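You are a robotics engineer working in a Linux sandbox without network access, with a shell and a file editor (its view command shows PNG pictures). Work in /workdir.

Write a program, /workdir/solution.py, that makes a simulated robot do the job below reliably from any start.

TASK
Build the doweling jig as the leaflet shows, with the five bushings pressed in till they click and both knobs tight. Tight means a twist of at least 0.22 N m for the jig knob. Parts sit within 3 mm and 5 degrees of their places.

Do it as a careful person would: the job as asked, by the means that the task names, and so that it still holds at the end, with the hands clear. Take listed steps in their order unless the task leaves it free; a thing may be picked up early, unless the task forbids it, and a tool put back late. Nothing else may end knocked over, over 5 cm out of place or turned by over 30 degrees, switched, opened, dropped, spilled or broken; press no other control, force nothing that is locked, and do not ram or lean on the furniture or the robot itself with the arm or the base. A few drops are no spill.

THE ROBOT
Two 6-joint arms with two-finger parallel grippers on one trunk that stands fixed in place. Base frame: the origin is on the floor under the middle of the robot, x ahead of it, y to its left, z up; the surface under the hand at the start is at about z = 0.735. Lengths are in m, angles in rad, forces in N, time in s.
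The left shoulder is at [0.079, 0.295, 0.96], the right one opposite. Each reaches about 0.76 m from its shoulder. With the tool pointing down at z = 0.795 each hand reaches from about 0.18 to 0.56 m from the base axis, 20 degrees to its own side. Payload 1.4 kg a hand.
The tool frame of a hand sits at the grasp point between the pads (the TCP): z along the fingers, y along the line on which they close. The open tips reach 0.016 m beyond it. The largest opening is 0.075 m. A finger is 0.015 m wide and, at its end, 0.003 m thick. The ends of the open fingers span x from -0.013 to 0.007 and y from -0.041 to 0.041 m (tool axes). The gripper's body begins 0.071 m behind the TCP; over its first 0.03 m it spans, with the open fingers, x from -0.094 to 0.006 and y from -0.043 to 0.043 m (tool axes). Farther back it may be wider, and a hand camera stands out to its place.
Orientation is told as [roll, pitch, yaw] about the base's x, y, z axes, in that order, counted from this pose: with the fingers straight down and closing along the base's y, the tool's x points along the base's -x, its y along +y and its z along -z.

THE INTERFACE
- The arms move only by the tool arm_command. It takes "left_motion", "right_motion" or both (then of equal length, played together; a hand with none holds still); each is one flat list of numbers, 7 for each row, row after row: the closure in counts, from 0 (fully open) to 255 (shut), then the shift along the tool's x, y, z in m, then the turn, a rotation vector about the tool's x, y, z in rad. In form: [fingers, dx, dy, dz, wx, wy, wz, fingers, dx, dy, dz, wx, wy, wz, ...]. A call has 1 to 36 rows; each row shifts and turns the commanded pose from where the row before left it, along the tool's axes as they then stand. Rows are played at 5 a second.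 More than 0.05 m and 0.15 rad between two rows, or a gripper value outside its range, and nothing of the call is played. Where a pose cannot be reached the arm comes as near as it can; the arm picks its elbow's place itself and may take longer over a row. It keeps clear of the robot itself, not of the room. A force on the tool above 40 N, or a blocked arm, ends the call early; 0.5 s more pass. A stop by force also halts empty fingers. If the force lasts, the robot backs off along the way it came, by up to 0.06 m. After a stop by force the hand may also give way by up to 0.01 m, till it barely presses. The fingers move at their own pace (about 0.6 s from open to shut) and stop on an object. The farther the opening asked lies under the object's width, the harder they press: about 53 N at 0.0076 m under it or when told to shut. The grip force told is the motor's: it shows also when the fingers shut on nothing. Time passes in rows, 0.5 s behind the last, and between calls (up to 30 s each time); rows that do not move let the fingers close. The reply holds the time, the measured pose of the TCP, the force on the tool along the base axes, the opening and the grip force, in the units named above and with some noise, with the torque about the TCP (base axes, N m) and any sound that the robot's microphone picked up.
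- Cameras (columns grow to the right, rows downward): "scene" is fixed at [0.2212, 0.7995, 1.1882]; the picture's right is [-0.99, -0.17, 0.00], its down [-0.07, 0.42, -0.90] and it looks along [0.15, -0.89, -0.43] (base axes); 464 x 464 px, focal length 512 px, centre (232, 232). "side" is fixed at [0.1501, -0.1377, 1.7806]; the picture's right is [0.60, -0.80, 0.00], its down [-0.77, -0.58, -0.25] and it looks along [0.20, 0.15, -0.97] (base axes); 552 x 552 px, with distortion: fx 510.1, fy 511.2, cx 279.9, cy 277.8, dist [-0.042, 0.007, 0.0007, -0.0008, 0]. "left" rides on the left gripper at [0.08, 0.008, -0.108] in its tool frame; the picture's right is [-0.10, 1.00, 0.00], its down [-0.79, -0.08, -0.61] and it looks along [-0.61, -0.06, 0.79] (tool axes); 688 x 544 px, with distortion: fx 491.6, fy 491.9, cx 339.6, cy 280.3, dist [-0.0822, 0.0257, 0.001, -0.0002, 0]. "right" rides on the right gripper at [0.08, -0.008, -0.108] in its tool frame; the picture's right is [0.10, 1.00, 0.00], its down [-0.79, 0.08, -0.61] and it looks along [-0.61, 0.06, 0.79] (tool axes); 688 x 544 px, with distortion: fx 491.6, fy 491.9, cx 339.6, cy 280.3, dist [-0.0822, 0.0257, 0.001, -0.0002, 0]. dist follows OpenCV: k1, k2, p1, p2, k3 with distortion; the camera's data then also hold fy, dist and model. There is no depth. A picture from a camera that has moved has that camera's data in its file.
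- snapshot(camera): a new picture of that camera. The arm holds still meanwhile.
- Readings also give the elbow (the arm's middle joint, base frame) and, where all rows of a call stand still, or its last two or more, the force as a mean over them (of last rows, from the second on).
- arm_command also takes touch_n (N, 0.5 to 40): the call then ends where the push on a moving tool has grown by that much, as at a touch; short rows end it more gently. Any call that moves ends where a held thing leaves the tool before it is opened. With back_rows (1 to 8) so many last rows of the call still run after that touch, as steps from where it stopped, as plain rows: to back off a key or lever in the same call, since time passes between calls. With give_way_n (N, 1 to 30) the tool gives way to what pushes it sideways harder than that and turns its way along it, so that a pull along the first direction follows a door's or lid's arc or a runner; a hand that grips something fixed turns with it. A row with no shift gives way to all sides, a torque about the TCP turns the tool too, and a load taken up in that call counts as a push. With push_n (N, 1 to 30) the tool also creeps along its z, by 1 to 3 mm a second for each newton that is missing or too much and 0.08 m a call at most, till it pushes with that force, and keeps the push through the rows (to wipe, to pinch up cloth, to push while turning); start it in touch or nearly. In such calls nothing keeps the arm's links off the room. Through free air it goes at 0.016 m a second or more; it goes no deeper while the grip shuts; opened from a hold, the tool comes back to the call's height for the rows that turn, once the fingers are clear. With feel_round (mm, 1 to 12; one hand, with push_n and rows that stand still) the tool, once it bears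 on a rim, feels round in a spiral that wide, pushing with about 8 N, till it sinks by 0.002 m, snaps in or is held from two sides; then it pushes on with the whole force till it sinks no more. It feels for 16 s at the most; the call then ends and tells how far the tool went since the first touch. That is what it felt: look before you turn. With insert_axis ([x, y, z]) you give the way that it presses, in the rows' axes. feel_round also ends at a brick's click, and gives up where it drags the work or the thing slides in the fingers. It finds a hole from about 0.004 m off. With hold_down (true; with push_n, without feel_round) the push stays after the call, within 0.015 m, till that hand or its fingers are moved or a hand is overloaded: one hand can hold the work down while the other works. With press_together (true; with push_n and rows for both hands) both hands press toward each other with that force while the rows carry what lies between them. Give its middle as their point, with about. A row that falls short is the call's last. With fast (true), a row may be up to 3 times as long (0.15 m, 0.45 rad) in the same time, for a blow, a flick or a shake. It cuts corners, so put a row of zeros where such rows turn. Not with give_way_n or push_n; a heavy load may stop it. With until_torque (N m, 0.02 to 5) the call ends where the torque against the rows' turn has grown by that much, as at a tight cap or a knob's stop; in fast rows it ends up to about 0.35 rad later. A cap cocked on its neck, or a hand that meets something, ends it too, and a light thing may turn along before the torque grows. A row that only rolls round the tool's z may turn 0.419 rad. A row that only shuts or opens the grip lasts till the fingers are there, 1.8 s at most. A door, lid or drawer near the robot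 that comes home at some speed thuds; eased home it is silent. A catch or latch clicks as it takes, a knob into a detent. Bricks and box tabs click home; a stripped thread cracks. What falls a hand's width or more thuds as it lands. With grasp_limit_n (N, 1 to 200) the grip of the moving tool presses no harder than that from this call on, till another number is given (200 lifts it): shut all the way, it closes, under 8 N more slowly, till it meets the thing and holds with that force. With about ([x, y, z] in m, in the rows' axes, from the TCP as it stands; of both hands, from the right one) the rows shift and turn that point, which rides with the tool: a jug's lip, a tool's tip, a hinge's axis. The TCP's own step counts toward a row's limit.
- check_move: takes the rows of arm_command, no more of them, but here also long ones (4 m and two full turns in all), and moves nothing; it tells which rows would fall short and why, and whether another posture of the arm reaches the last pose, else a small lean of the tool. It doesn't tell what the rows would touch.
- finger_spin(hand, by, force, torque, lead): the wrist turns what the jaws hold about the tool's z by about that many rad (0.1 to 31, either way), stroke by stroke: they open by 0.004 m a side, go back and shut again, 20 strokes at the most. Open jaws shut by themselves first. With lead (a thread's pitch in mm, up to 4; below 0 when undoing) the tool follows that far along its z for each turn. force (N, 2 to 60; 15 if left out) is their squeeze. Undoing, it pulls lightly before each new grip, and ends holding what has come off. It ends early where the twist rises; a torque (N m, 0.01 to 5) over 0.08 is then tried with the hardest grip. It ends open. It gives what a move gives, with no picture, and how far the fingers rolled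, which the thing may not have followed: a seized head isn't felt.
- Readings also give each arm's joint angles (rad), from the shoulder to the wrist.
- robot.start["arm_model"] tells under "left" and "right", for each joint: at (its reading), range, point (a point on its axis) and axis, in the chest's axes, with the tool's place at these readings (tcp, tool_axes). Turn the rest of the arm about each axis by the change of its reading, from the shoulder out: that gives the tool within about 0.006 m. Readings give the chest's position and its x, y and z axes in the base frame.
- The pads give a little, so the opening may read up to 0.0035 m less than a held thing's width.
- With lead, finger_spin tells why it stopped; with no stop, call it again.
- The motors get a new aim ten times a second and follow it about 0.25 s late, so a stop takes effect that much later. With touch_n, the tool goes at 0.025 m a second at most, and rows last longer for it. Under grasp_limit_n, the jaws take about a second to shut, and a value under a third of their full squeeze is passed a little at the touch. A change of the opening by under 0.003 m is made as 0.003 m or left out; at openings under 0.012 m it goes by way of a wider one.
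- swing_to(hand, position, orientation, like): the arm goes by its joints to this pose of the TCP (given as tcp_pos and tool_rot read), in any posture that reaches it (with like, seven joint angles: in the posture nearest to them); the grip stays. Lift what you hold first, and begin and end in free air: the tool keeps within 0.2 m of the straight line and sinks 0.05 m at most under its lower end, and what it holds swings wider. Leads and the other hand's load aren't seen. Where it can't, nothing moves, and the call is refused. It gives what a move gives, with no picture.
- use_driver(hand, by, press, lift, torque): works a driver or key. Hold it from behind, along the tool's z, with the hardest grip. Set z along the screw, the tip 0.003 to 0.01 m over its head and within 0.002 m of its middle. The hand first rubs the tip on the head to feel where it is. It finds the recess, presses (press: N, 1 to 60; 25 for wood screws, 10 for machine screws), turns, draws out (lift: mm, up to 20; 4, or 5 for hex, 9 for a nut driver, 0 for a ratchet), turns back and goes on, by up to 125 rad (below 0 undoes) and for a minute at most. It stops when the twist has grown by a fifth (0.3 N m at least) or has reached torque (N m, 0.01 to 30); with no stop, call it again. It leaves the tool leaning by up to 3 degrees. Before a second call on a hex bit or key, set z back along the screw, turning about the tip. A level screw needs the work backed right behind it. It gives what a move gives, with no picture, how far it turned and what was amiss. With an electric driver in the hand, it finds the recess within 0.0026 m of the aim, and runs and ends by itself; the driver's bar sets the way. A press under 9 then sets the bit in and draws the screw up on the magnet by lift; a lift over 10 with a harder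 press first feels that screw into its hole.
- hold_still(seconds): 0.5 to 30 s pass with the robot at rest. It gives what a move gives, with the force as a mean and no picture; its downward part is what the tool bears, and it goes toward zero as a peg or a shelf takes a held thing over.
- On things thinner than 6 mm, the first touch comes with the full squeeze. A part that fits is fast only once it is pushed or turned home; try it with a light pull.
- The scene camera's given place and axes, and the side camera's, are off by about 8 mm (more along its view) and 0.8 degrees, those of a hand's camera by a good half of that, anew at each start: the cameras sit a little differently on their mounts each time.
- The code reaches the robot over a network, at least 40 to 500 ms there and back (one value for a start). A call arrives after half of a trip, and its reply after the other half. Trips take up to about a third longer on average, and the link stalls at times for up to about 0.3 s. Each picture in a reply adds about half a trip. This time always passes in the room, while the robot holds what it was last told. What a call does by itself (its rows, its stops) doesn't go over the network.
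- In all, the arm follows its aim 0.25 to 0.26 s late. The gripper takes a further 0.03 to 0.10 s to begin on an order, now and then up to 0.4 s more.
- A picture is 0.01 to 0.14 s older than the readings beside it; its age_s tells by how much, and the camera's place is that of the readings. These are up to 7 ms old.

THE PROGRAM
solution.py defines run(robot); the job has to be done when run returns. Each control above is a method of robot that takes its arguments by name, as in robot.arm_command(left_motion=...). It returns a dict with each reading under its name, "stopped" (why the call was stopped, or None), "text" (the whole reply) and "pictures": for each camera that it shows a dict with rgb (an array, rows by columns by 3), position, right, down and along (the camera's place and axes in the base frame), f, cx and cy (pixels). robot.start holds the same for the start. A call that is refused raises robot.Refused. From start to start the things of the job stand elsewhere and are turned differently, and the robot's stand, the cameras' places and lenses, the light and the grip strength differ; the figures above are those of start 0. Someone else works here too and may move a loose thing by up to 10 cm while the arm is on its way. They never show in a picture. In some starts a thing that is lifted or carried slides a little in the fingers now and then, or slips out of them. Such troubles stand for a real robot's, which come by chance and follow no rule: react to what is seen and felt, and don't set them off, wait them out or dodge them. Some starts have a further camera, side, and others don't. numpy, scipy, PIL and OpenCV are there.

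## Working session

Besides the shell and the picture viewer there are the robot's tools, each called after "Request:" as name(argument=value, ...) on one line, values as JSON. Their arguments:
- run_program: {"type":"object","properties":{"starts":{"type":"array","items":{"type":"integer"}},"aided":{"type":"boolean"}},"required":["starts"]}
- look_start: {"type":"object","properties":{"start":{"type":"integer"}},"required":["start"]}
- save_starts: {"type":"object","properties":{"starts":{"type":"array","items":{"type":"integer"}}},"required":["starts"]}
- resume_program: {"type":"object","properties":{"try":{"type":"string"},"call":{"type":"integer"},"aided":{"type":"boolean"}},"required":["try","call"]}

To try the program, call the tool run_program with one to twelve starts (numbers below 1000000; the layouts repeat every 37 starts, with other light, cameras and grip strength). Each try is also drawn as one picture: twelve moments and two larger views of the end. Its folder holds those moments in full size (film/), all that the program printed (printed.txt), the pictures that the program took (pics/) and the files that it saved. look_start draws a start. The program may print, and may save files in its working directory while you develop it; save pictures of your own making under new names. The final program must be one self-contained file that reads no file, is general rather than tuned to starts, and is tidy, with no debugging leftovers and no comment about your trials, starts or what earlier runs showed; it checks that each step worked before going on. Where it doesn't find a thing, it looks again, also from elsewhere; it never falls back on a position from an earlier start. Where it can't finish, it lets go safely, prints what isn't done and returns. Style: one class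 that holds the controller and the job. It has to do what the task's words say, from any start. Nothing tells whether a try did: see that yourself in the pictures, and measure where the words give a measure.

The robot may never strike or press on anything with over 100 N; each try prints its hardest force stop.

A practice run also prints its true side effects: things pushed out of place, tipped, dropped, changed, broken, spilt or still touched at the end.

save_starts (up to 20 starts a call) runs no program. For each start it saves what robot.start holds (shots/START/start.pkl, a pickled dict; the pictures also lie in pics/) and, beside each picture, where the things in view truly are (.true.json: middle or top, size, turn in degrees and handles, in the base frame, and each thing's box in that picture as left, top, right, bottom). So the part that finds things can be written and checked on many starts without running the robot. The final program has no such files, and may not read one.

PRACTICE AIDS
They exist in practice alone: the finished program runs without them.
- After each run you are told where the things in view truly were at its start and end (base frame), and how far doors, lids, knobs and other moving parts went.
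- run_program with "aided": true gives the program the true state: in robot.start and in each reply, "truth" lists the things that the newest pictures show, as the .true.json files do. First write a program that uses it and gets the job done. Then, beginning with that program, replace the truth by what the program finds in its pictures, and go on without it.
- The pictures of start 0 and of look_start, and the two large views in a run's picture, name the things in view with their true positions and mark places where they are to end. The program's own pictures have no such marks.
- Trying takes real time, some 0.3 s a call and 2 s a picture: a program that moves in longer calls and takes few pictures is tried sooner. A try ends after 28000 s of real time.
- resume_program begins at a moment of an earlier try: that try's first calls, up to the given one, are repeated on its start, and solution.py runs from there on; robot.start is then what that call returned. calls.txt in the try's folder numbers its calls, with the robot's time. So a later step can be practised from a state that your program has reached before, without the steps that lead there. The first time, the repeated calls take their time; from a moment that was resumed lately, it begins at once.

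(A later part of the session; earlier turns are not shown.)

Request:
run_program(starts=[114,111,116,117,119,124,125,128,131,140,141,143], aided=true)

```text
start 114: the program ran to its end; ended at 815 s after 460 calls; force stops 0; side effects: none; picture: runs/024_start114/film.png
truly, at the start (base frame, m): jig bed middle [0.582, -0.09, 0.79], turned -97.0 degrees; jig fence middle [0.683, -0.102, 0.751], turned -96.0 degrees; jig stop middle [0.69, -0.32, 0.749], turned -162.0 degrees; guide bar middle [0.424, -0.109, 0.745], turned 69.0 degrees; turned spacer middle [0.521, 0.197, 0.755], turned 164.0 degrees; thick jig washer middle [0.443, -0.294, 0.739], turned -137.0 degrees; turned spacer middle [0.488, 0.276, 0.755], turned 32.0 degrees; thick jig washer middle [0.365, -0.305, 0.739], turned 50.0 degrees; small drill bushing middle [0.478, 0.136, 0.743], turned -145.0 degrees; medium drill bushing middle [0.5, 0.084, 0.744], turned -94.0 degrees; large drill bushing middle [0.725, 0.097, 0.748], turned -112.0 degrees; medium drill bushing middle [0.718, -0.223, 0.744], turned -29.0 degrees; small drill bushing middle [0.582, 0.203, 0.743], turned 95.0 degrees; jig knob middle [0.554, -0.291, 0.748], turned 177.0 degrees; jig knob middle [0.494, -0.392, 0.748], turned 39.0 degrees; raised panel middle [0.516, 0.41, 0.746], turned -93.0 degrees
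truly, at the end (base frame, m): jig bed middle [0.581, -0.09, 0.79], turned -97.0 degrees; jig fence middle [0.609, -0.093, 0.783], turned -96.0 degrees; jig stop middle [0.574, -0.019, 0.781], turned -97.0 degrees; guide bar middle [0.573, -0.089, 0.817], turned -97.0 degrees; turned spacer middle [0.562, -0.199, 0.787], turned 120.0 degrees; thick jig washer middle [0.443, -0.294, 0.739], turned -137.0 degrees; turned spacer middle [0.586, 0.02, 0.787], turned 73.0 degrees; thick jig washer middle [0.365, -0.305, 0.739], turned 50.0 degrees; small drill bushing middle [0.58, -0.028, 0.825], turned 135.0 degrees; medium drill bushing middle [0.5, 0.084, 0.744], turned -94.0 degrees; large drill bushing middle [0.725, 0.097, 0.748], turned -112.0 degrees; medium drill bushing middle [0.718, -0.223, 0.744], turned -29.0 degrees; small drill bushing middle [0.582, 0.203, 0.743], turned 95.0 degrees; jig knob middle [0.554, -0.291, 0.748], turned 177.0 degrees; jig knob middle [0.494, -0.392, 0.748], turned 39.0 degrees; raised panel middle [0.516, 0.41, 0.746], turned -93.0 degrees
Trying again: the small bushing did not click.
Trying again: the small bushing did not click.
Trying again: the small bushing did not click.
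Trying again: the small bushing did not click.
Trying again: the small bushing did not click.
Trying again: the small bushing did not click.
Trying again: the small bushing did not click.
Trying again: the small bushing did not click.
Trying again: something is in the way of the right hand.
Trying again: something is in the way of the right hand.
Trying again: something is in the way of the right hand.
Stopped: something is in the way of the right hand.
Not done: small bushing, medium bushing, large bushing, medium bushing, small bushing, washer, washer, knob, knob.

start 111: the program ran to its end; ended at 1572 s after 852 calls; force stops 0; side effects: none; picture: runs/024_start111/film.png
truly, at the start (base frame, m): jig bed middle [0.433, -0.066, 0.79], turned -85.0 degrees; jig fence middle [0.272, -0.187, 0.751], turned -141.0 degrees; jig stop middle [0.36, -0.303, 0.749], turned 163.0 degrees; guide bar middle [0.277, 0.147, 0.745], turned -96.0 degrees; turned spacer middle [0.378, 0.235, 0.755], turned 60.0 degrees; thick jig washer middle [0.486, -0.253, 0.739], turned -164.0 degrees; turned spacer middle [0.368, 0.322, 0.755], turned -2.0 degrees; thick jig washer middle [0.463, -0.354, 0.739], turned -36.0 degrees; small drill bushing middle [0.525, 0.294, 0.743], turned 178.0 degrees; medium drill bushing middle [0.361, 0.172, 0.744], turned -35.0 degrees; large drill bushing middle [0.542, 0.021, 0.748], turned -114.0 degrees; medium drill bushing middle [0.379, 0.11, 0.744], turned 168.0 degrees; small drill bushing middle [0.583, -0.056, 0.743], turned -147.0 degrees; jig knob middle [0.263, -0.044, 0.748], turned 93.0 degrees; jig knob middle [0.559, -0.115, 0.748], turned 19.0 degrees; bushing holder middle [0.542, 0.218, 0.748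], turned -74.0 degrees
truly, at the end (base frame, m): jig bed middle [0.435, -0.064, 0.79], turned -86.0 degrees; jig fence middle [0.463, -0.063, 0.783], turned -86.0 degrees; jig stop middle [0.416, 0.004, 0.781], turned 94.0 degrees; guide bar middle [0.428, -0.065, 0.817], turned -86.0 degrees; turned spacer middle [0.434, -0.174, 0.787], turned 63.0 degrees; thick jig washer middle [0.434, -0.174, 0.831], turned 58.0 degrees; turned spacer middle [0.421, 0.045, 0.787], turned -33.0 degrees; thick jig washer middle [0.421, 0.045, 0.831], turned 13.0 degrees; small drill bushing middle [0.424, -0.003, 0.824], turned -152.0 degrees; medium drill bushing middle [0.426, -0.032, 0.824], turned -169.0 degrees; large drill bushing middle [0.428, -0.065, 0.824], turned -110.0 degrees; medium drill bushing middle [0.43, -0.098, 0.824], turned -116.0 degrees; small drill bushing middle [0.432, -0.127, 0.824], turned -98.0 degrees; jig knob middle [0.42, 0.045, 0.848], turned 90.0 degrees; jig knob middle [0.434, -0.174, 0.848], turned -46.0 degrees; raised panel middle [0.366, 0.46, 0.746], turned -93.0 degrees
The jig is built.

start 116: the program ran to its end; ended at 1743 s after 940 calls; force stops 0; side effects: none; picture: runs/024_start116/film.png
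truly, at the start (base frame, m): jig bed middle [0.482, -0.09, 0.79], turned -97.0 degrees; jig fence middle [0.615, -0.073, 0.751], turned -91.0 degrees; jig stop middle [0.284, -0.221, 0.749], turned 3.0 degrees; guide bar middle [0.338, -0.038, 0.745], turned -98.0 degrees; turned spacer middle [0.333, 0.151, 0.755], turned 179.0 degrees; thick jig washer middle [0.583, -0.287, 0.739], turned -61.0 degrees; turned spacer middle [0.669, 0.236, 0.755], turned 42.0 degrees; thick jig washer middle [0.285, -0.347, 0.739], turned 4.0 degrees; small drill bushing middle [0.595, 0.059, 0.743], turned -180.0 degrees; medium drill bushing middle [0.441, 0.161, 0.744], turned -18.0 degrees; large drill bushing middle [0.408, 0.114, 0.748], turned -90.0 degrees; medium drill bushing middle [0.686, 0.119, 0.744], turned -5.0 degrees; small drill bushing middle [0.41, 0.26, 0.743], turned -116.0 degrees; jig knob middle [0.488, -0.31, 0.748], turned -104.0 degrees; jig knob middle [0.363, -0.302, 0.748], turned 143.0 degrees; bushing holder middle [0.528, 0.143, 0.748], turned -97.0 degrees
truly, at the end (base frame, m): jig bed middle [0.481, -0.09, 0.79], turned -96.0 degrees; jig fence middle [0.509, -0.094, 0.783], turned -96.0 degrees; jig stop middle [0.474, -0.019, 0.781], turned -98.0 degrees; guide bar middle [0.473, -0.089, 0.817], turned -96.0 degrees; turned spacer middle [0.485, 0.02, 0.787], turned -128.0 degrees; thick jig washer middle [0.461, -0.199, 0.831], turned 173.0 degrees; turned spacer middle [0.461, -0.198, 0.787], turned -13.0 degrees; thick jig washer middle [0.485, 0.02, 0.831], turned 134.0 degrees; small drill bushing middle [0.467, -0.151, 0.824], turned -114.0 degrees; medium drill bushing middle [0.477, -0.056, 0.824], turned -158.0 degrees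; large drill bushing middle [0.473, -0.089, 0.824], turned -79.0 degrees; medium drill bushing middle [0.47, -0.122, 0.824], turned -168.0 degrees; small drill bushing middle [0.48, -0.027, 0.824], turned -110.0 degrees; jig knob middle [0.461, -0.199, 0.848], turned 34.0 degrees; jig knob middle [0.485, 0.02, 0.848], turned -115.0 degrees; raised panel middle [0.416, 0.41, 0.746], turned -93.0 degrees
Trying again: the small bushing is not where it was.
Trying again: the large bushing would not go to its place.
Trying again: the knob slipped out.
The jig is built.

start 117: the program ran to its end; ended at 957 s after 526 calls; force stops 0; side effects: none; picture: runs/024_start117/film.png
truly, at the start (base frame, m): jig bed middle [0.382, -0.14, 0.79], turned -97.0 degrees; jig fence middle [0.512, -0.125, 0.751], turned -85.0 degrees; jig stop middle [0.447, -0.433, 0.749], turned 121.0 degrees; guide bar middle [0.247, -0.149, 0.745], turned -95.0 degrees; turned spacer middle [0.486, 0.013, 0.755], turned -91.0 degrees; thick jig washer middle [0.179, -0.42, 0.739], turned -55.0 degrees; turned spacer middle [0.335, 0.181, 0.755], turned 52.0 degrees; thick jig washer middle [0.183, -0.295, 0.739], turned -103.0 degrees; small drill bushing middle [0.543, 0.069, 0.743], turned -41.0 degrees; medium drill bushing middle [0.415, 0.223, 0.744], turned 132.0 degrees; large drill bushing middle [0.328, 0.109, 0.748], turned -45.0 degrees; medium drill bushing middle [0.26, 0.098, 0.744], turned 79.0 degrees; small drill bushing middle [0.495, 0.189, 0.743], turned 22.0 degrees; jig knob middle [0.367, -0.396, 0.748], turned 87.0 degrees; jig knob middle [0.253, -0.408, 0.748], turned -129.0 degrees; bushing holder middle [0.437, 0.111, 0.748], turned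 -96.0 degrees
truly, at the end (base frame, m): jig bed middle [0.382, -0.14, 0.79], turned -96.0 degrees; jig fence middle [0.41, -0.143, 0.783], turned -97.0 degrees; jig stop middle [0.375, -0.069, 0.781], turned 84.0 degrees; guide bar middle [0.374, -0.139, 0.817], turned -96.0 degrees; turned spacer middle [0.362, -0.249, 0.787], turned -126.0 degrees; thick jig washer middle [0.179, -0.42, 0.739], turned -55.0 degrees; turned spacer middle [0.386, -0.03, 0.787], turned 33.0 degrees; thick jig washer middle [0.183, -0.295, 0.739], turned -103.0 degrees; small drill bushing middle [0.381, -0.077, 0.824], turned -173.0 degrees; medium drill bushing middle [0.415, 0.223, 0.744], turned 132.0 degrees; large drill bushing middle [0.374, -0.139, 0.824], turned 71.0 degrees; medium drill bushing middle [0.377, -0.106, 0.824], turned -86.0 degrees; small drill bushing middle [0.495, 0.189, 0.743], turned 22.0 degrees; jig knob middle [0.367, -0.396, 0.748], turned 87.0 degrees; jig knob middle [0.253, -0.408, 0.748], turned -129.0 degrees; raised panel middle [0.316, 0.36, 0.746], turned -93.0 degrees
Trying again: no medium bushing was found.
Trying again: no medium bushing was found.
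Trying again: no medium bushing was found.
Trying again: no medium bushing was found.
Trying again: no medium bushing was found.
Trying again: no medium bushing was found.
Trying again: no medium bushing was found.
Trying again: no medium bushing was found.
Trying again: no medium bushing was found.
Trying again: no medium bushing was found.
Trying again: no medium bushing was found.
Stopped: no medium bushing was found.
Not done: medium bushing, small bushing, washer, washer, knob, knob.

start 119: the program ran to its end; ended at 1603 s after 885 calls; force stops 0; side effects: none; picture: runs/024_start119/film.png
truly, at the start (base frame, m): jig bed middle [0.482, -0.14, 0.79], turned -97.0 degrees; jig fence middle [0.603, -0.084, 0.751], turned -108.0 degrees; jig stop middle [0.664, -0.379, 0.749], turned 21.0 degrees; guide bar middle [0.356, -0.115, 0.745], turned -94.0 degrees; turned spacer middle [0.569, 0.199, 0.755], turned -18.0 degrees; thick jig washer middle [0.397, -0.475, 0.739], turned 116.0 degrees; turned spacer middle [0.373, 0.136, 0.755], turned -82.0 degrees; thick jig washer middle [0.556, -0.376, 0.739], turned -124.0 degrees; small drill bushing middle [0.421, 0.215, 0.743], turned 142.0 degrees; medium drill bushing middle [0.634, 0.18, 0.744], turned 15.0 degrees; large drill bushing middle [0.412, 0.058, 0.748], turned -180.0 degrees; medium drill bushing middle [0.439, 0.142, 0.744], turned 129.0 degrees; small drill bushing middle [0.293, -0.071, 0.743], turned -24.0 degrees; jig knob middle [0.416, -0.348, 0.748], turned -63.0 degrees; jig knob middle [0.324, -0.301, 0.748], turned 169.0 degrees; bushing holder middle [0.528, 0.093, 0.748], turned -97.0 degrees
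truly, at the end (base frame, m): jig bed middle [0.485, -0.143, 0.79], turned -93.0 degrees; jig fence middle [0.513, -0.144, 0.783], turned -93.0 degrees; jig stop middle [0.473, -0.072, 0.781], turned 87.0 degrees; guide bar middle [0.477, -0.143, 0.817], turned -93.0 degrees; turned spacer middle [0.472, -0.252, 0.787], turned -66.0 degrees; thick jig washer middle [0.482, -0.033, 0.831], turned 171.0 degrees; turned spacer middle [0.482, -0.033, 0.787], turned -98.0 degrees; thick jig washer middle [0.473, -0.252, 0.831], turned -111.0 degrees; small drill bushing middle [0.48, -0.081, 0.824], turned 127.0 degrees; medium drill bushing middle [0.479, -0.11, 0.824], turned -167.0 degrees; large drill bushing middle [0.477, -0.143, 0.824], turned -45.0 degrees; medium drill bushing middle [0.476, -0.176, 0.824], turned -81.0 degrees; small drill bushing middle [0.474, -0.205, 0.824], turned -118.0 degrees; jig knob middle [0.472, -0.252, 0.848], turned 107.0 degrees; jig knob middle [0.482, -0.032, 0.848], turned -49.0 degrees; raised panel middle [0.416, 0.36, 0.746], turned -93.0 degrees
Trying again: the spacer is not where it was.
Trying again: the left arm was stopped on its way.
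The jig is built.

start 124: the program ran to its end; ended at 1655 s after 787 calls; force stops 0; side effects: none; picture: runs/024_start124/film.png
truly, at the start (base frame, m): jig bed middle [0.482, -0.14, 0.79], turned -97.0 degrees; jig fence middle [0.619, -0.212, 0.751], turned -95.0 degrees; jig stop middle [0.367, -0.379, 0.749], turned 46.0 degrees; guide bar middle [0.362, -0.127, 0.745], turned -98.0 degrees; turned spacer middle [0.3, 0.059, 0.755], turned 12.0 degrees; thick jig washer middle [0.293, -0.066, 0.739], turned 126.0 degrees; turned spacer middle [0.598, -0.052, 0.755], turned -2.0 degrees; thick jig washer middle [0.58, -0.391, 0.739], turned 1.0 degrees; small drill bushing middle [0.512, 0.086, 0.743], turned -36.0 degrees; medium drill bushing middle [0.351, 0.037, 0.744], turned -132.0 degrees; large drill bushing middle [0.406, 0.09, 0.748], turned -111.0 degrees; medium drill bushing middle [0.427, 0.212, 0.744], turned 166.0 degrees; small drill bushing middle [0.348, 0.111, 0.743], turned 149.0 degrees; jig knob middle [0.562, -0.448, 0.748], turned -94.0 degrees; jig knob middle [0.284, -0.149, 0.748], turned 80.0 degrees; bushing holder middle [0.567, 0.092, 0.748], turned -85.0 degrees
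truly, at the end (base frame, m): jig bed middle [0.48, -0.143, 0.79], turned -93.0 degrees; jig fence middle [0.508, -0.145, 0.783], turned -93.0 degrees; jig stop middle [0.469, -0.073, 0.781], turned 87.0 degrees; guide bar middle [0.472, -0.143, 0.817], turned -93.0 degrees; turned spacer middle [0.478, -0.033, 0.787], turned -23.0 degrees; thick jig washer middle [0.477, -0.033, 0.831], turned 109.0 degrees; turned spacer middle [0.467, -0.253, 0.787], turned -63.0 degrees; thick jig washer middle [0.467, -0.253, 0.831], turned 45.0 degrees; small drill bushing middle [0.475, -0.081, 0.824], turned 89.0 degrees; medium drill bushing middle [0.474, -0.11, 0.824], turned 177.0 degrees; large drill bushing middle [0.472, -0.143, 0.824], turned -129.0 degrees; medium drill bushing middle [0.47, -0.176, 0.824], turned -92.0 degrees; small drill bushing middle [0.469, -0.205, 0.824], turned -84.0 degrees; jig knob middle [0.467, -0.253, 0.848], turned -111.0 degrees; jig knob middle [0.477, -0.033, 0.848], turned -13.0 degrees; raised panel middle [0.416, 0.36, 0.746], turned -93.0 degrees
The jig is built.

start 125: the program ran to its end; ended at 1360 s after 801 calls; force stops 0; side effects: none; picture: runs/024_start125/film.png
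truly, at the start (base frame, m): jig bed middle [0.432, -0.14, 0.79], turned -97.0 degrees; jig fence middle [0.541, -0.19, 0.751], turned -101.0 degrees; jig stop middle [0.515, -0.325, 0.749], turned 111.0 degrees; guide bar middle [0.312, -0.127, 0.745], turned -98.0 degrees; turned spacer middle [0.293, 0.1, 0.755], turned -123.0 degrees; thick jig washer middle [0.254, -0.371, 0.739], turned -139.0 degrees; turned spacer middle [0.243, -0.005, 0.755], turned -150.0 degrees; thick jig washer middle [0.279, -0.307, 0.739], turned 39.0 degrees; small drill bushing middle [0.307, 0.035, 0.743], turned 173.0 degrees; medium drill bushing middle [0.611, 0.075, 0.744], turned -76.0 degrees; large drill bushing middle [0.359, 0.065, 0.748], turned -27.0 degrees; medium drill bushing middle [0.322, 0.199, 0.744], turned 60.0 degrees; small drill bushing middle [0.536, 0.174, 0.743], turned -151.0 degrees; jig knob middle [0.238, -0.211, 0.748], turned 2.0 degrees; jig knob middle [0.342, -0.401, 0.748], turned -25.0 degrees; bushing holder middle [0.511, 0.089, 0.748], turned -88.0 degrees
truly, at the end (base frame, m): jig bed middle [0.432, -0.139, 0.79], turned -95.0 degrees; jig fence middle [0.459, -0.142, 0.783], turned -95.0 degrees; jig stop middle [0.424, -0.068, 0.781], turned 84.0 degrees; guide bar middle [0.424, -0.139, 0.817], turned -95.0 degrees; turned spacer middle [0.413, -0.248, 0.787], turned -172.0 degrees; thick jig washer middle [0.434, -0.029, 0.831], turned -84.0 degrees; turned spacer middle [0.434, -0.029, 0.787], turned 33.0 degrees; thick jig washer middle [0.414, -0.248, 0.831], turned -164.0 degrees; small drill bushing middle [0.429, -0.077, 0.824], turned 157.0 degrees; medium drill bushing middle [0.421, -0.172, 0.824], turned 130.0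 degrees; large drill bushing middle [0.424, -0.139, 0.824], turned 103.0 degrees; medium drill bushing middle [0.427, -0.106, 0.824], turned -82.0 degrees; small drill bushing middle [0.418, -0.2, 0.824], turned -107.0 degrees; jig knob middle [0.434, -0.029, 0.848], turned -74.0 degrees; jig knob middle [0.414, -0.248, 0.848], turned 174.0 degrees; raised panel middle [0.366, 0.36, 0.746], turned -93.0 degrees
Trying again: the stop is not where it was.
Trying again: the small bushing slipped out.
The jig is built.

start 128: the program ran to its end; ended at 1483 s after 821 calls; force stops 0; side effects: none; picture: runs/024_start128/film.png
truly, at the start (base frame, m): jig bed middle [0.475, -0.201, 0.79], turned 94.0 degrees; jig fence middle [0.619, -0.198, 0.751], turned -82.0 degrees; jig stop middle [0.288, -0.268, 0.749], turned 97.0 degrees; guide bar middle [0.362, -0.177, 0.745], turned -98.0 degrees; turned spacer middle [0.614, -0.021, 0.755], turned -178.0 degrees; thick jig washer middle [0.403, -0.545, 0.739], turned 109.0 degrees; turned spacer middle [0.334, 0.094, 0.755], turned 152.0 degrees; thick jig washer middle [0.404, -0.489, 0.739], turned 29.0 degrees; small drill bushing middle [0.421, 0.148, 0.743], turned -170.0 degrees; medium drill bushing middle [0.421, 0.027, 0.744], turned 92.0 degrees; large drill bushing middle [0.582, 0.146, 0.748], turned 105.0 degrees; medium drill bushing middle [0.349, 0.006, 0.744], turned -100.0 degrees; small drill bushing middle [0.282, -0.109, 0.743], turned -1.0 degrees; jig knob middle [0.504, -0.402, 0.748], turned -41.0 degrees; jig knob middle [0.588, -0.424, 0.748], turned 90.0 degrees; raised panel middle [0.416, 0.31, 0.746], turned -93.0 degrees
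truly, at the end (base frame, m): jig bed middle [0.47, -0.202, 0.79], turned 94.0 degrees; jig fence middle [0.442, -0.205, 0.783], turned -86.0 degrees; jig stop middle [0.49, -0.271, 0.781], turned 94.0 degrees; guide bar middle [0.478, -0.201, 0.817], turned 94.0 degrees; turned spacer middle [0.47, -0.092, 0.787], turned 142.0 degrees; thick jig washer middle [0.469, -0.092, 0.831], turned -33.0 degrees; turned spacer middle [0.487, -0.311, 0.787], turned 103.0 degrees; thick jig washer middle [0.487, -0.311, 0.831], turned 59.0 degrees; small drill bushing middle [0.474, -0.139, 0.824], turned 178.0 degrees; medium drill bushing middle [0.476, -0.168, 0.824], turned 126.0 degrees; large drill bushing middle [0.478, -0.201, 0.824], turned 80.0 degrees; medium drill bushing middle [0.481, -0.234, 0.824], turned 88.0 degrees; small drill bushing middle [0.483, -0.263, 0.824], turned 117.0 degrees; jig knob middle [0.486, -0.311, 0.848], turned 127.0 degrees; jig knob middle [0.469, -0.092, 0.848], turned 89.0 degrees; knob stile middle [0.415, 0.527, 0.756], turned 83.0 degrees
The jig is built.

start 131: the program ran to its end; ended at 1530 s after 727 calls; force stops 0; side effects: none; picture: runs/024_start131/film.png
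truly, at the start (base frame, m): jig bed middle [0.482, -0.04, 0.79], turned -97.0 degrees; jig fence middle [0.582, -0.092, 0.751], turned -92.0 degrees; jig stop middle [0.612, -0.233, 0.749], turned -19.0 degrees; guide bar middle [0.326, -0.008, 0.745], turned 87.0 degrees; turned spacer middle [0.642, 0.257, 0.755], turned -46.0 degrees; thick jig washer middle [0.335, -0.329, 0.739], turned -157.0 degrees; turned spacer middle [0.625, 0.16, 0.755], turned 150.0 degrees; thick jig washer middle [0.532, -0.254, 0.739], turned -64.0 degrees; small drill bushing middle [0.55, 0.293, 0.743], turned -86.0 degrees; medium drill bushing middle [0.454, 0.305, 0.744], turned -32.0 degrees; large drill bushing middle [0.38, 0.247, 0.748], turned -16.0 degrees; medium drill bushing middle [0.62, 0.062, 0.744], turned -87.0 degrees; small drill bushing middle [0.392, 0.158, 0.743], turned -123.0 degrees; jig knob middle [0.4, -0.244, 0.748], turned -85.0 degrees; jig knob middle [0.467, -0.254, 0.748], turned -92.0 degrees; bushing holder middle [0.528, 0.193, 0.748], turned -97.0 degrees
truly, at the end (base frame, m): jig bed middle [0.476, -0.042, 0.79], turned -98.0 degrees; jig fence middle [0.503, -0.047, 0.783], turned -98.0 degrees; jig stop middle [0.471, 0.029, 0.781], turned -98.0 degrees; guide bar middle [0.467, -0.041, 0.817], turned 82.0 degrees; turned spacer middle [0.452, -0.15, 0.787], turned -98.0 degrees; thick jig washer middle [0.483, 0.068, 0.831], turned -32.0 degrees; turned spacer middle [0.483, 0.067, 0.787], turned 135.0 degrees; thick jig washer middle [0.451, -0.15, 0.831], turned 145.0 degrees; small drill bushing middle [0.458, -0.103, 0.824], turned -156.0 degrees; medium drill bushing middle [0.472, -0.009, 0.824], turned -159.0 degrees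; large drill bushing middle [0.467, -0.041, 0.824], turned 21.0 degrees; medium drill bushing middle [0.462, -0.074, 0.824], turned -145.0 degrees; small drill bushing middle [0.476, 0.02, 0.824], turned 89.0 degrees; jig knob middle [0.483, 0.068, 0.848], turned -127.0 degrees; jig knob middle [0.452, -0.15, 0.848], turned 78.0 degrees; raised panel middle [0.416, 0.46, 0.746], turned -93.0 degrees
The jig is built.

start 140: the program ran to its end; ended at 1307 s after 772 calls; force stops 0; side effects: none; picture: runs/024_start140/film.png
truly, at the start (base frame, m): jig bed middle [0.382, -0.14, 0.79], turned -97.0 degrees; jig fence middle [0.496, -0.183, 0.751], turned 79.0 degrees; jig stop middle [0.229, -0.369, 0.749], turned 51.0 degrees; guide bar middle [0.262, -0.127, 0.745], turned -98.0 degrees; turned spacer middle [0.518, 0.043, 0.755], turned 126.0 degrees; thick jig washer middle [0.419, -0.458, 0.739], turned 137.0 degrees; turned spacer middle [0.554, 0.188, 0.755], turned -108.0 degrees; thick jig washer middle [0.186, -0.139, 0.739], turned 137.0 degrees; small drill bushing middle [0.351, 0.117, 0.743], turned 152.0 degrees; medium drill bushing middle [0.528, -0.043, 0.744], turned 171.0 degrees; large drill bushing middle [0.331, 0.212, 0.748], turned -28.0 degrees; medium drill bushing middle [0.305, 0.041, 0.744], turned -153.0 degrees; small drill bushing middle [0.266, 0.138, 0.743], turned 132.0 degrees; jig knob middle [0.37, -0.365, 0.748], turned 179.0 degrees; jig knob middle [0.458, -0.362, 0.748], turned 155.0 degrees; bushing holder middle [0.428, 0.093, 0.748], turned -97.0 degrees
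truly, at the end (base frame, m): jig bed middle [0.381, -0.14, 0.79], turned -92.0 degrees; jig fence middle [0.409, -0.141, 0.783], turned 88.0 degrees; jig stop middle [0.369, -0.069, 0.781], turned 88.0 degrees; guide bar middle [0.374, -0.139, 0.817], turned -92.0 degrees; turned spacer middle [0.369, -0.25, 0.787], turned 92.0 degrees; thick jig washer middle [0.378, -0.029, 0.831], turned 8.0 degrees; turned spacer middle [0.377, -0.029, 0.787], turned 70.0 degrees; thick jig washer middle [0.369, -0.249, 0.831], turned -88.0 degrees; small drill bushing middle [0.371, -0.201, 0.824], turned -86.0 degrees; medium drill bushing middle [0.373, -0.172, 0.824], turned -60.0 degrees; large drill bushing middle [0.374, -0.139, 0.824], turned 13.0 degrees; medium drill bushing middle [0.375, -0.106, 0.824], turned -168.0 degrees; small drill bushing middle [0.376, -0.077, 0.824], turned 168.0 degrees; jig knob middle [0.377, -0.029, 0.848], turned 35.0 degrees; jig knob middle [0.369, -0.249, 0.848], turned 142.0 degrees; raised panel middle [0.316, 0.36, 0.746], turned -93.0 degrees
Trying again: something is in the way of the right hand.
The jig is built.

start 141: the program ran to its end; ended at 1463 s after 791 calls; force stops 0; side effects: none; picture: runs/024_start141/film.png
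truly, at the start (base frame, m): jig bed middle [0.481, -0.24, 0.79], turned -97.0 degrees; jig fence middle [0.603, -0.203, 0.751], turned -92.0 degrees; jig stop middle [0.445, -0.526, 0.749], turned -107.0 degrees; guide bar middle [0.362, -0.227, 0.745], turned -98.0 degrees; turned spacer middle [0.286, -0.18, 0.755], turned -61.0 degrees; thick jig washer middle [0.285, -0.304, 0.739], turned -169.0 degrees; turned spacer middle [0.362, 0.109, 0.755], turned -32.0 degrees; thick jig washer middle [0.447, -0.447, 0.739], turned 109.0 degrees; small drill bushing middle [0.297, -0.255, 0.743], turned 49.0 degrees; medium drill bushing middle [0.414, -0.026, 0.744], turned -28.0 degrees; large drill bushing middle [0.643, -0.009, 0.748], turned 56.0 degrees; medium drill bushing middle [0.393, 0.041, 0.744], turned -138.0 degrees; small drill bushing middle [0.423, 0.095, 0.743], turned 16.0 degrees; jig knob middle [0.327, -0.412, 0.748], turned -171.0 degrees; jig knob middle [0.352, -0.525, 0.748], turned -177.0 degrees; raised panel middle [0.416, 0.26, 0.746], turned -93.0 degrees
truly, at the end (base frame, m): jig bed middle [0.479, -0.239, 0.79], turned -96.0 degrees; jig fence middle [0.506, -0.243, 0.783], turned -96.0 degrees; jig stop middle [0.472, -0.168, 0.781], turned -97.0 degrees; guide bar middle [0.471, -0.239, 0.817], turned 84.0 degrees; turned spacer middle [0.483, -0.129, 0.787], turned 151.0 degrees; thick jig washer middle [0.484, -0.129, 0.831], turned -147.0 degrees; turned spacer middle [0.458, -0.348, 0.787], turned -103.0 degrees; thick jig washer middle [0.458, -0.348, 0.831], turned -31.0 degrees; small drill bushing middle [0.464, -0.3, 0.824], turned -66.0 degrees; medium drill bushing middle [0.474, -0.206, 0.824], turned -99.0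 degrees; large drill bushing middle [0.471, -0.239, 0.824], turned 109.0 degrees; medium drill bushing middle [0.467, -0.272, 0.824], turned -92.0 degrees; small drill bushing middle [0.478, -0.177, 0.824], turned 126.0 degrees; jig knob middle [0.483, -0.129, 0.848], turned -23.0 degrees; jig knob middle [0.459, -0.348, 0.848], turned -160.0 degrees; knob stile middle [0.415, 0.477, 0.756], turned 83.0 degrees
The jig is built.

start 143: the program ran to its end; ended at 496 s after 312 calls; force stops 0; side effects: none; picture: runs/024_start143/film.png
truly, at the start (base frame, m): jig bed middle [0.382, -0.04, 0.79], turned -97.0 degrees; jig fence middle [0.518, 0.043, 0.751], turned 98.0 degrees; jig stop middle [0.206, -0.327, 0.749], turned 67.0 degrees; guide bar middle [0.259, -0.022, 0.745], turned -95.0 degrees; turned spacer middle [0.327, 0.161, 0.755], turned -23.0 degrees; thick jig washer middle [0.461, -0.291, 0.739], turned 121.0 degrees; turned spacer middle [0.34, 0.287, 0.755], turned -96.0 degrees; thick jig washer middle [0.407, -0.363, 0.739], turned 73.0 degrees; small drill bushing middle [0.558, 0.212, 0.743], turned -62.0 degrees; medium drill bushing middle [0.204, 0.199, 0.744], turned -72.0 degrees; large drill bushing middle [0.344, 0.218, 0.748], turned -154.0 degrees; medium drill bushing middle [0.21, 0.152, 0.744], turned 164.0 degrees; small drill bushing middle [0.289, 0.308, 0.743], turned -154.0 degrees; jig knob middle [0.186, -0.02, 0.748], turned 177.0 degrees; jig knob middle [0.227, -0.253, 0.748], turned -120.0 degrees; raised panel middle [0.316, 0.46, 0.746], turned -93.0 degrees
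truly, at the end (base frame, m): jig bed middle [0.382, -0.04, 0.79], turned -96.0 degrees; jig fence middle [0.409, -0.043, 0.783], turned 84.0 degrees; jig stop middle [0.375, 0.031, 0.781], turned -96.0 degrees; guide bar middle [0.374, -0.039, 0.817], turned -97.0 degrees; turned spacer middle [0.361, -0.149, 0.787], turned -45.0 degrees; thick jig washer middle [0.461, -0.291, 0.739], turned 121.0 degrees; turned spacer middle [0.386, 0.07, 0.787], turned 15.0 degrees; thick jig washer middle [0.407, -0.363, 0.739], turned 73.0 degrees; small drill bushing middle [0.381, 0.023, 0.824], turned -153.0 degrees; medium drill bushing middle [0.204, 0.199, 0.744], turned -72.0 degrees; large drill bushing middle [0.344, 0.218, 0.748], turned -154.0 degrees; medium drill bushing middle [0.21, 0.152, 0.744], turned 164.0 degrees; small drill bushing middle [0.289, 0.308, 0.743], turned -154.0 degrees; jig knob middle [0.186, -0.02, 0.748], turned 177.0 degrees; jig knob middle [0.227, -0.253, 0.748], turned -120.0 degrees; raised panel middle [0.316, 0.46, 0.746], turned -93.0 degrees
Trying again: something is in the way of the left hand.
Trying again: something is in the way of the left hand.
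Trying again: something is in the way of the left hand.
Trying again: something is in the way of the left hand.
Trying again: something is in the way of the left hand.
Trying again: something is in the way of the left hand.
Trying again: something is in the way of the left hand.
Trying again: something is in the way of the left hand.
Trying again: something is in the way of the left hand.
Trying again: the left arm was stopped on its way.
Trying again: something is in the way of the left hand.
Stopped: the left arm was stopped on its way.
Not done: medium bushing, large bushing, medium bushing, small bushing, washer, washer, knob, knob.
```

```bash
cd /workdir; grep -v " sight " runs/024_start114/notes.txt | tail -n +60 | cut -c1-200 | head -70
```

```text
[279 513s]   refind small bushing 1.18 TRUE [0.478, 0.136, 0.743] y-145.0 t79
[290 527s]   picked small bushing width 15.4/17 56.0
[297 536s]   feed 3 calls from [-0.11 -0.47  8.47] [-0.12 -0.13  0.06] to [-3.26  0.56 -1.26] [-1.1, 0.5, 1.1] TRUE [0.465, 0.168, 0.743] y-83.0 t79
[297 536s]    track small bushing bias [0. 0.] 5.7 1.5 -1.3
[300 540s] plan small bushing left cost 2.2 stage False lean 39>40 roll 0 aslant 0 1s
[303 545s]   refind small bushing 1.14 TRUE [0.464, 0.168, 0.743] y-135.0 t79
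[310 555s]   picked small bushing width 15.4/17 55.5
[326 580s]   feed 5 calls from [ 0.11  0.32 20.35] [ 0.01 -0.02 -0.05] to [-1.07  0.    4.21] [1.1, 0.0, 0.2] TRUE [0.58, -0.028, 0.827] y133.0 t0
[326 580s]    track small bushing bias [0. 0.] 17.0 16.1 16.0 S(-2.0,-0.8)10.0 4.2
[338 602s]   press 8 [-1.0, -0.5, 6.3] [-1.37 -0.86 -3.17] lean 28
[339 604s]   ! arm_command stopped in row 5 (right hand): the arm was blocked (hand on something outside); the commanded pose is now the measured one ['stopped in row 5 (right hand): the arm was block
[339 604s]   press 16 [0.4, -0.4, 0.6] [2.89 0.07 0.67] lean 28
[343 609s]   look_at [ 0.57 -0.02  0.84] 0.08 ['right']
[343 609s] MISHAP the small bushing did not click
[350 621s]   press 8 [0.8, 0.8, 6.4] [-2.38 -1.46 -3.38] lean 28
[351 623s]   ! arm_command stopped in row 5 (right hand): the arm was blocked (hand on something outside); the commanded pose is now the measured one ['stopped in row 5 (right hand): the arm was block
[351 623s]   press 16 [-0.4, 1.0, 0.9] [1.74 3.21 1.18] lean 28
[355 628s]   look_at [ 0.57 -0.02  0.84] 0.08 ['right']
[355 628s] MISHAP the small bushing did not click
[361 639s]   press 8 [1.9, 1.3, 8.4] [-1.81 -0.93 -3.27] lean 35
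[362 641s]   ! arm_command stopped in row 5 (right hand): the arm was blocked (hand on something outside); the commanded pose is now the measured one ['stopped in row 5 (right hand): the arm was block
[362 641s]   press 16 [0.1, 0.0, 0.0] [2.51 2.44 0.91] lean 35
[366 646s]   look_at [ 0.57 -0.02  0.84] 0.08 ['right']
[366 646s] MISHAP the small bushing did not click
[373 658s]   press 8 [1.7, 1.0, 8.6] [-1.67 -0.75 -3.28] lean 35
[374 660s]   ! arm_command stopped in row 5 (right hand): the arm was blocked (hand on something outside); the commanded pose is now the measured one ['stopped in row 5 (right hand): the arm was block
[374 660s]   press 16 [-0.8, -0.9, 0.9] [3.44 0.87 0.77] lean 35
[378 664s]   look_at [ 0.57 -0.02  0.84] 0.08 ['right']
[378 664s] MISHAP the small bushing did not click
[386 683s]   press 8 [0.2, -0.6, 8.3] [-1.79 -1.01 -3.77] lean 29
[387 685s]   ! arm_command stopped in row 5 (left hand): the arm was blocked (hand on something outside); the commanded pose is now the measured one ['stopped in row 5 (left hand): the arm was blocked
[387 685s]   press 16 [-0.9, 0.4, 0.8] [ 3.05 -2.22  1.82] lean 29
[392 696s]   look_at [ 0.57 -0.02  0.84] 0.08 ['right']
[392 696s] MISHAP the small bushing did not click
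[400 713s]   press 8 [2.4, -2.7, 8.6] [-3.91 -2.33 -4.45] lean 29
[401 715s]   ! arm_command stopped in row 5 (left hand): the arm was blocked (hand on something outside); the commanded pose is now the measured one ['stopped in row 5 (left hand): the arm was blocked
[401 715s]   press 16 [-0.5, 0.6, -0.5] [ 0.33 -5.11  0.83] lean 29
[405 721s]   look_at [ 0.57 -0.02  0.84] 0.08 ['left']
[405 721s] MISHAP the small bushing did not click
[413 738s]   press 8 [1.1, 0.5, 6.3] [-3.59 -0.18 -3.99] lean 32
[414 740s]   ! arm_command stopped in row 5 (right hand): the arm was blocked (hand on something outside); the commanded pose is now the measured one ['stopped in row 5 (right hand): the arm was block
[414 740s]   press 16 [-0.3, -0.4, 0.0] [0.74 3.02 1.48] lean 32
[419 750s]   look_at [ 0.57 -0.02  0.84] 0.08 ['left']
[419 750s] MISHAP the small bushing did not click
[425 760s]   press 8 [1.0, -0.6, 8.4] [-2.93 -0.2  -5.18] lean 34
[426 762s]   ! arm_command stopped in row 5 (left hand): the arm was blocked (hand on something outside); the commanded pose is now the measured one ['stopped in row 5 (left hand): the arm was blocked
[426 762s]   press 16 [-0.1, 0.2, 0.6] [ 3.03 -2.28  0.9 ] lean 34
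[430 768s]   look_at [ 0.57 -0.02  0.84] 0.08 ['left']
[430 768s] MISHAP the small bushing did not click
[440 787s] MISHAP something is in the way of the right hand
[446 794s] MISHAP something is in the way of the right hand
[453 802s] MISHAP something is in the way of the right hand
```

```bash
cd /workdir; grep -v " sight " runs/024_start143/notes.txt | tail -45 | cut -c1-260; echo; grep -v " sight " runs/024_start117/notes.txt | grep -n "found\|survey\|look_at\|sightings" | cut -c1-170 | head -70
```

```text
[268 424s]   picked medium bushing width 42.2/20 0.1
[268 424s] MISHAP something is in the way of the left hand
[270 426s] plan medium bushing left cost 2.0 stage False lean 39>40 roll 0 aslant 0 3s
[272 431s]   ! arm_command None ['the left forearm leant on something, up to 13 N']
[273 432s]   ! arm_command None ['the left forearm leant on something, up to 8 N']
[273 432s]   picked medium bushing width 42.2/20 0.0
[273 432s] MISHAP something is in the way of the left hand
[275 434s] plan medium bushing left cost 2.0 stage False lean 39>40 roll 0 aslant 0 2s
[277 438s]   ! arm_command None ['the left forearm leant on something, up to 12 N']
[278 439s]   ! arm_command None ['the left forearm leant on something, up to 7 N']
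[278 439s]   picked medium bushing width 42.2/20 0.0
[278 439s] MISHAP something is in the way of the left hand
[280 441s] plan medium bushing left cost 2.0 stage False lean 39>40 roll 0 aslant 0 3s
[282 446s]   ! arm_command None ['the left forearm leant on something, up to 11 N']
[283 447s]   ! arm_command None ['the left forearm leant on something, up to 7 N']
[283 447s]   picked medium bushing width 42.2/20 0.1
[283 447s] MISHAP something is in the way of the left hand
[285 449s] plan medium bushing left cost 2.0 stage False lean 39>40 roll 0 aslant 0 5s
[287 454s]   ! arm_command None ['the left forearm leant on something, up to 16 N']
[288 455s]   ! arm_command None ['the left forearm leant on something, up to 8 N']
[288 455s]   picked medium bushing width 42.2/20 0.0
[288 455s] MISHAP something is in the way of the left hand
[290 457s] plan medium bushing left cost 2.0 stage False lean 39>40 roll 0 aslant 0 3s
[291 461s]   ! arm_command None ['the left forearm leant on something, up to 4 N']
[292 462s]   ! arm_command None ['the left forearm leant on something, up to 11 N']
[293 463s]   ! arm_command None ['the left forearm leant on something, up to 12 N']
[293 463s]   picked medium bushing width 42.2/20 0.0
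[293 463s] MISHAP something is in the way of the left hand
[295 465s] plan medium bushing left cost 2.0 stage False lean 39>40 roll 0 aslant 0 4s
[297 470s]   ! arm_command None ['the left forearm leant on something, up to 14 N']
[298 471s]   ! arm_command None ['the left forearm leant on something, up to 7 N']
[298 471s]   picked medium bushing width 42.2/20 0.0
[298 471s] MISHAP something is in the way of the left hand
[300 473s] plan medium bushing left cost 2.0 stage False lean 39>40 roll 0 aslant 0 4s
[301 477s]   ! arm_command stopped in row 2 (left hand): the arm was blocked; the commanded pose is now the measured one ['the left forearm leant on something, up to 15 N', 'stopped in row 2 (left hand): the arm was blocked; the commanded pose is now the measu
[302 478s]   picked medium bushing width 42.2/20 0.0
[302 478s] MISHAP the left arm was stopped on its way
[304 480s] plan medium bushing left cost 2.0 stage False lean 39>40 roll 0 aslant 0 3s
[306 485s]   ! arm_command None ['the left forearm leant on something, up to 12 N']
[307 486s]   ! arm_command None ['the left forearm leant on something, up to 7 N']
[307 486s]   picked medium bushing width 42.2/20 0.0
[307 486s] MISHAP something is in the way of the left hand
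[309 488s] plan medium bushing left cost 2.0 stage False lean 39>40 roll 0 aslant 0 4s
[310 492s]   ! arm_command stopped in row 2 (left hand): the arm was blocked; the commanded pose is now the measured one ['the left forearm leant on something, up to 14 N', 'stopped in row 2 (left hand): the arm was blocked; the commanded pose is now the measu
[311 493s]   picked medium bushing width 42.2/20 0.0

1:[18 20s]   found bar 1.46 [ 248.74 -143.22  734.98]
2:[18 20s]   found holder 1.2 [430.36 122.43 735.  ]
3:[18 20s]   found fence 1.54 [ 511.64 -110.71  735.  ]
4:[18 20s]   found large bushing 1.28 [321.64 117.06 752.01]
5:[18 20s]   found knob 1.32 [ 263.21 -399.79  735.  ]
6:[18 20s]   found stop 1.57 [ 457.64 -418.71  735.  ]
7:[18 20s]   found medium bushing 0.57 [253.01  99.37 744.79]
8:[18 20s]   found spacer 1.28 [479.93  25.57 735.  ]
9:[18 20s]   found spacer 1.5 [325.36 188.43 735.  ]
10:[18 20s]   found small bushing 0.88 [534.57  85.82 743.27]
11:[18 20s]   found washer 0.81 [ 189.49 -413.25  735.02]
12:[18 20s]   found small bushing 0.93 [483.28 201.27 743.27]
13:[18 20s]   found knob 1.47 [ 375.5  -383.79  735.  ]
14:[18 20s]   found washer 0.62 [ 188.14 -291.79  735.  ]
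15:[22 55s]   look_at [0.41 0.23 0.74] 0.1 ['left']
16:[22 55s]    sightings [0.41 0.23] [('medium', 0.36)]
17:[25 59s]   look_at [0.35 0.36 0.74] 0.1 ['left']
18:[25 59s] survey 262 s real; lacking ['medium bushing']
19:[48 118s]   look_at [0.41 0.23 0.74] 0.1 ['left']
20:[48 118s]    sightings [0.41 0.23] [('medium', 0.37)]
21:[51 121s]   look_at [0.34 0.35 0.74] 0.1 ['left']
22:[51 121s]   look_at [0.76 0.07 0.74] 0.1 []
23:[55 126s]   look_at [ 0.27 -0.48  0.74] 0.1 ['right']
24:[59 131s]   look_at [0.27 0.35 0.74] 0.1 ['left']
25:[63 136s]   look_at [ 0.18 -0.47  0.74] 0.1 ['right']
26:[63 136s]    sightings [ 0.18 -0.47] [('medium', 0.22)]
27:[67 142s]   look_at [0.28 0.4  0.74] 0.1 ['left']
28:[67 142s]    sightings [0.28 0.4 ] [('medium', 0.2)]
29:[67 142s] survey 355 s real; lacking ['medium bushing']
30:[90 202s]   look_at [0.41 0.23 0.74] 0.1 ['left']
31:[90 202s]    sightings [0.41 0.23] [('medium', 0.32)]
32:[93 206s]   look_at [0.21 0.25 0.74] 0.1 ['left']
33:[93 206s] survey 142 s real; lacking ['medium bushing']
99:[422 743s]   look_at [0.41 0.23 0.74] 0.1 ['left']
100:[422 743s]    sightings [0.41 0.23] [('medium', 0.35), ('medium', 0.15), ('medium', 0.07)]
101:[422 743s]   look_at [0.76 0.07 0.74] 0.1 []
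102:[425 747s]   look_at [0.26 0.35 0.74] 0.1 ['left']
103:[425 747s] survey 97 s real; lacking ['medium bushing']
104:[425 747s] MISHAP no medium bushing was found
105:[450 808s]   look_at [0.41 0.23 0.74] 0.1 ['left']
106:[450 808s]    sightings [0.41 0.23] [('medium', 0.33), ('medium', 0.08), ('medium', 0.06)]
107:[453 811s]   look_at [0.35 0.36 0.74] 0.1 ['left']
108:[453 811s]   look_at [0.75 0.07 0.74] 0.1 []
109:[456 814s]   look_at [0.26 0.35 0.74] 0.1 ['left']
110:[456 814s]    sightings [0.26 0.35] [('medium', 0.2), ('medium', 0.13), ('medium', 0.07)]
111:[456 814s] survey 105 s real; lacking ['medium bushing']
112:[456 814s] MISHAP no medium bushing was found
113:[481 875s]   look_at [0.41 0.23 0.74] 0.1 ['left']
114:[481 875s]    sightings [0.41 0.23] [('medium', 0.35), ('medium', 0.12), ('medium', 0.08)]
115:[484 878s]   look_at [0.34 0.36 0.74] 0.1 ['left']
116:[487 880s]   look_at [0.35 0.38 0.74] 0.1 ['left']
117:[490 883s]   look_at [0.27 0.35 0.74] 0.1 ['left']
118:[493 886s]   look_at [0.27 0.35 0.74] 0.1 ['left']
119:[493 886s]   look_at [0.77 0.07 0.74] 0.1 []
120:[493 886s]   look_at [0.75 0.07 0.74] 0.1 []
121:[493 886s] survey 121 s real; lacking ['medium bushing']
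122:[493 886s] MISHAP no medium bushing was found
123:[518 947s]   look_at [0.41 0.23 0.74] 0.1 ['left']
124:[518 947s]    sightings [0.41 0.23] [('medium', 0.29), ('medium', 0.11), ('medium', 0.07)]
125:[521 950s]   look_at [0.21 0.25 0.74] 0.1 ['left']
126:[521 950s] survey 99 s real; lacking ['medium bushing']
127:[521 950s] MISHAP no medium bushing was found
128:[523 953s] MISHAP no medium bushing was found
129:[525 956s] MISHAP no medium bushing was found
130:[525 956s] MISHAP no medium bushing was found
131:[525 956s] MISHAP no medium bushing was found
132:[525 956s] MISHAP no medium bushing was found
133:[525 956s] MISHAP no medium bushing was found
134:[525 956s] MISHAP no medium bushing was found
```

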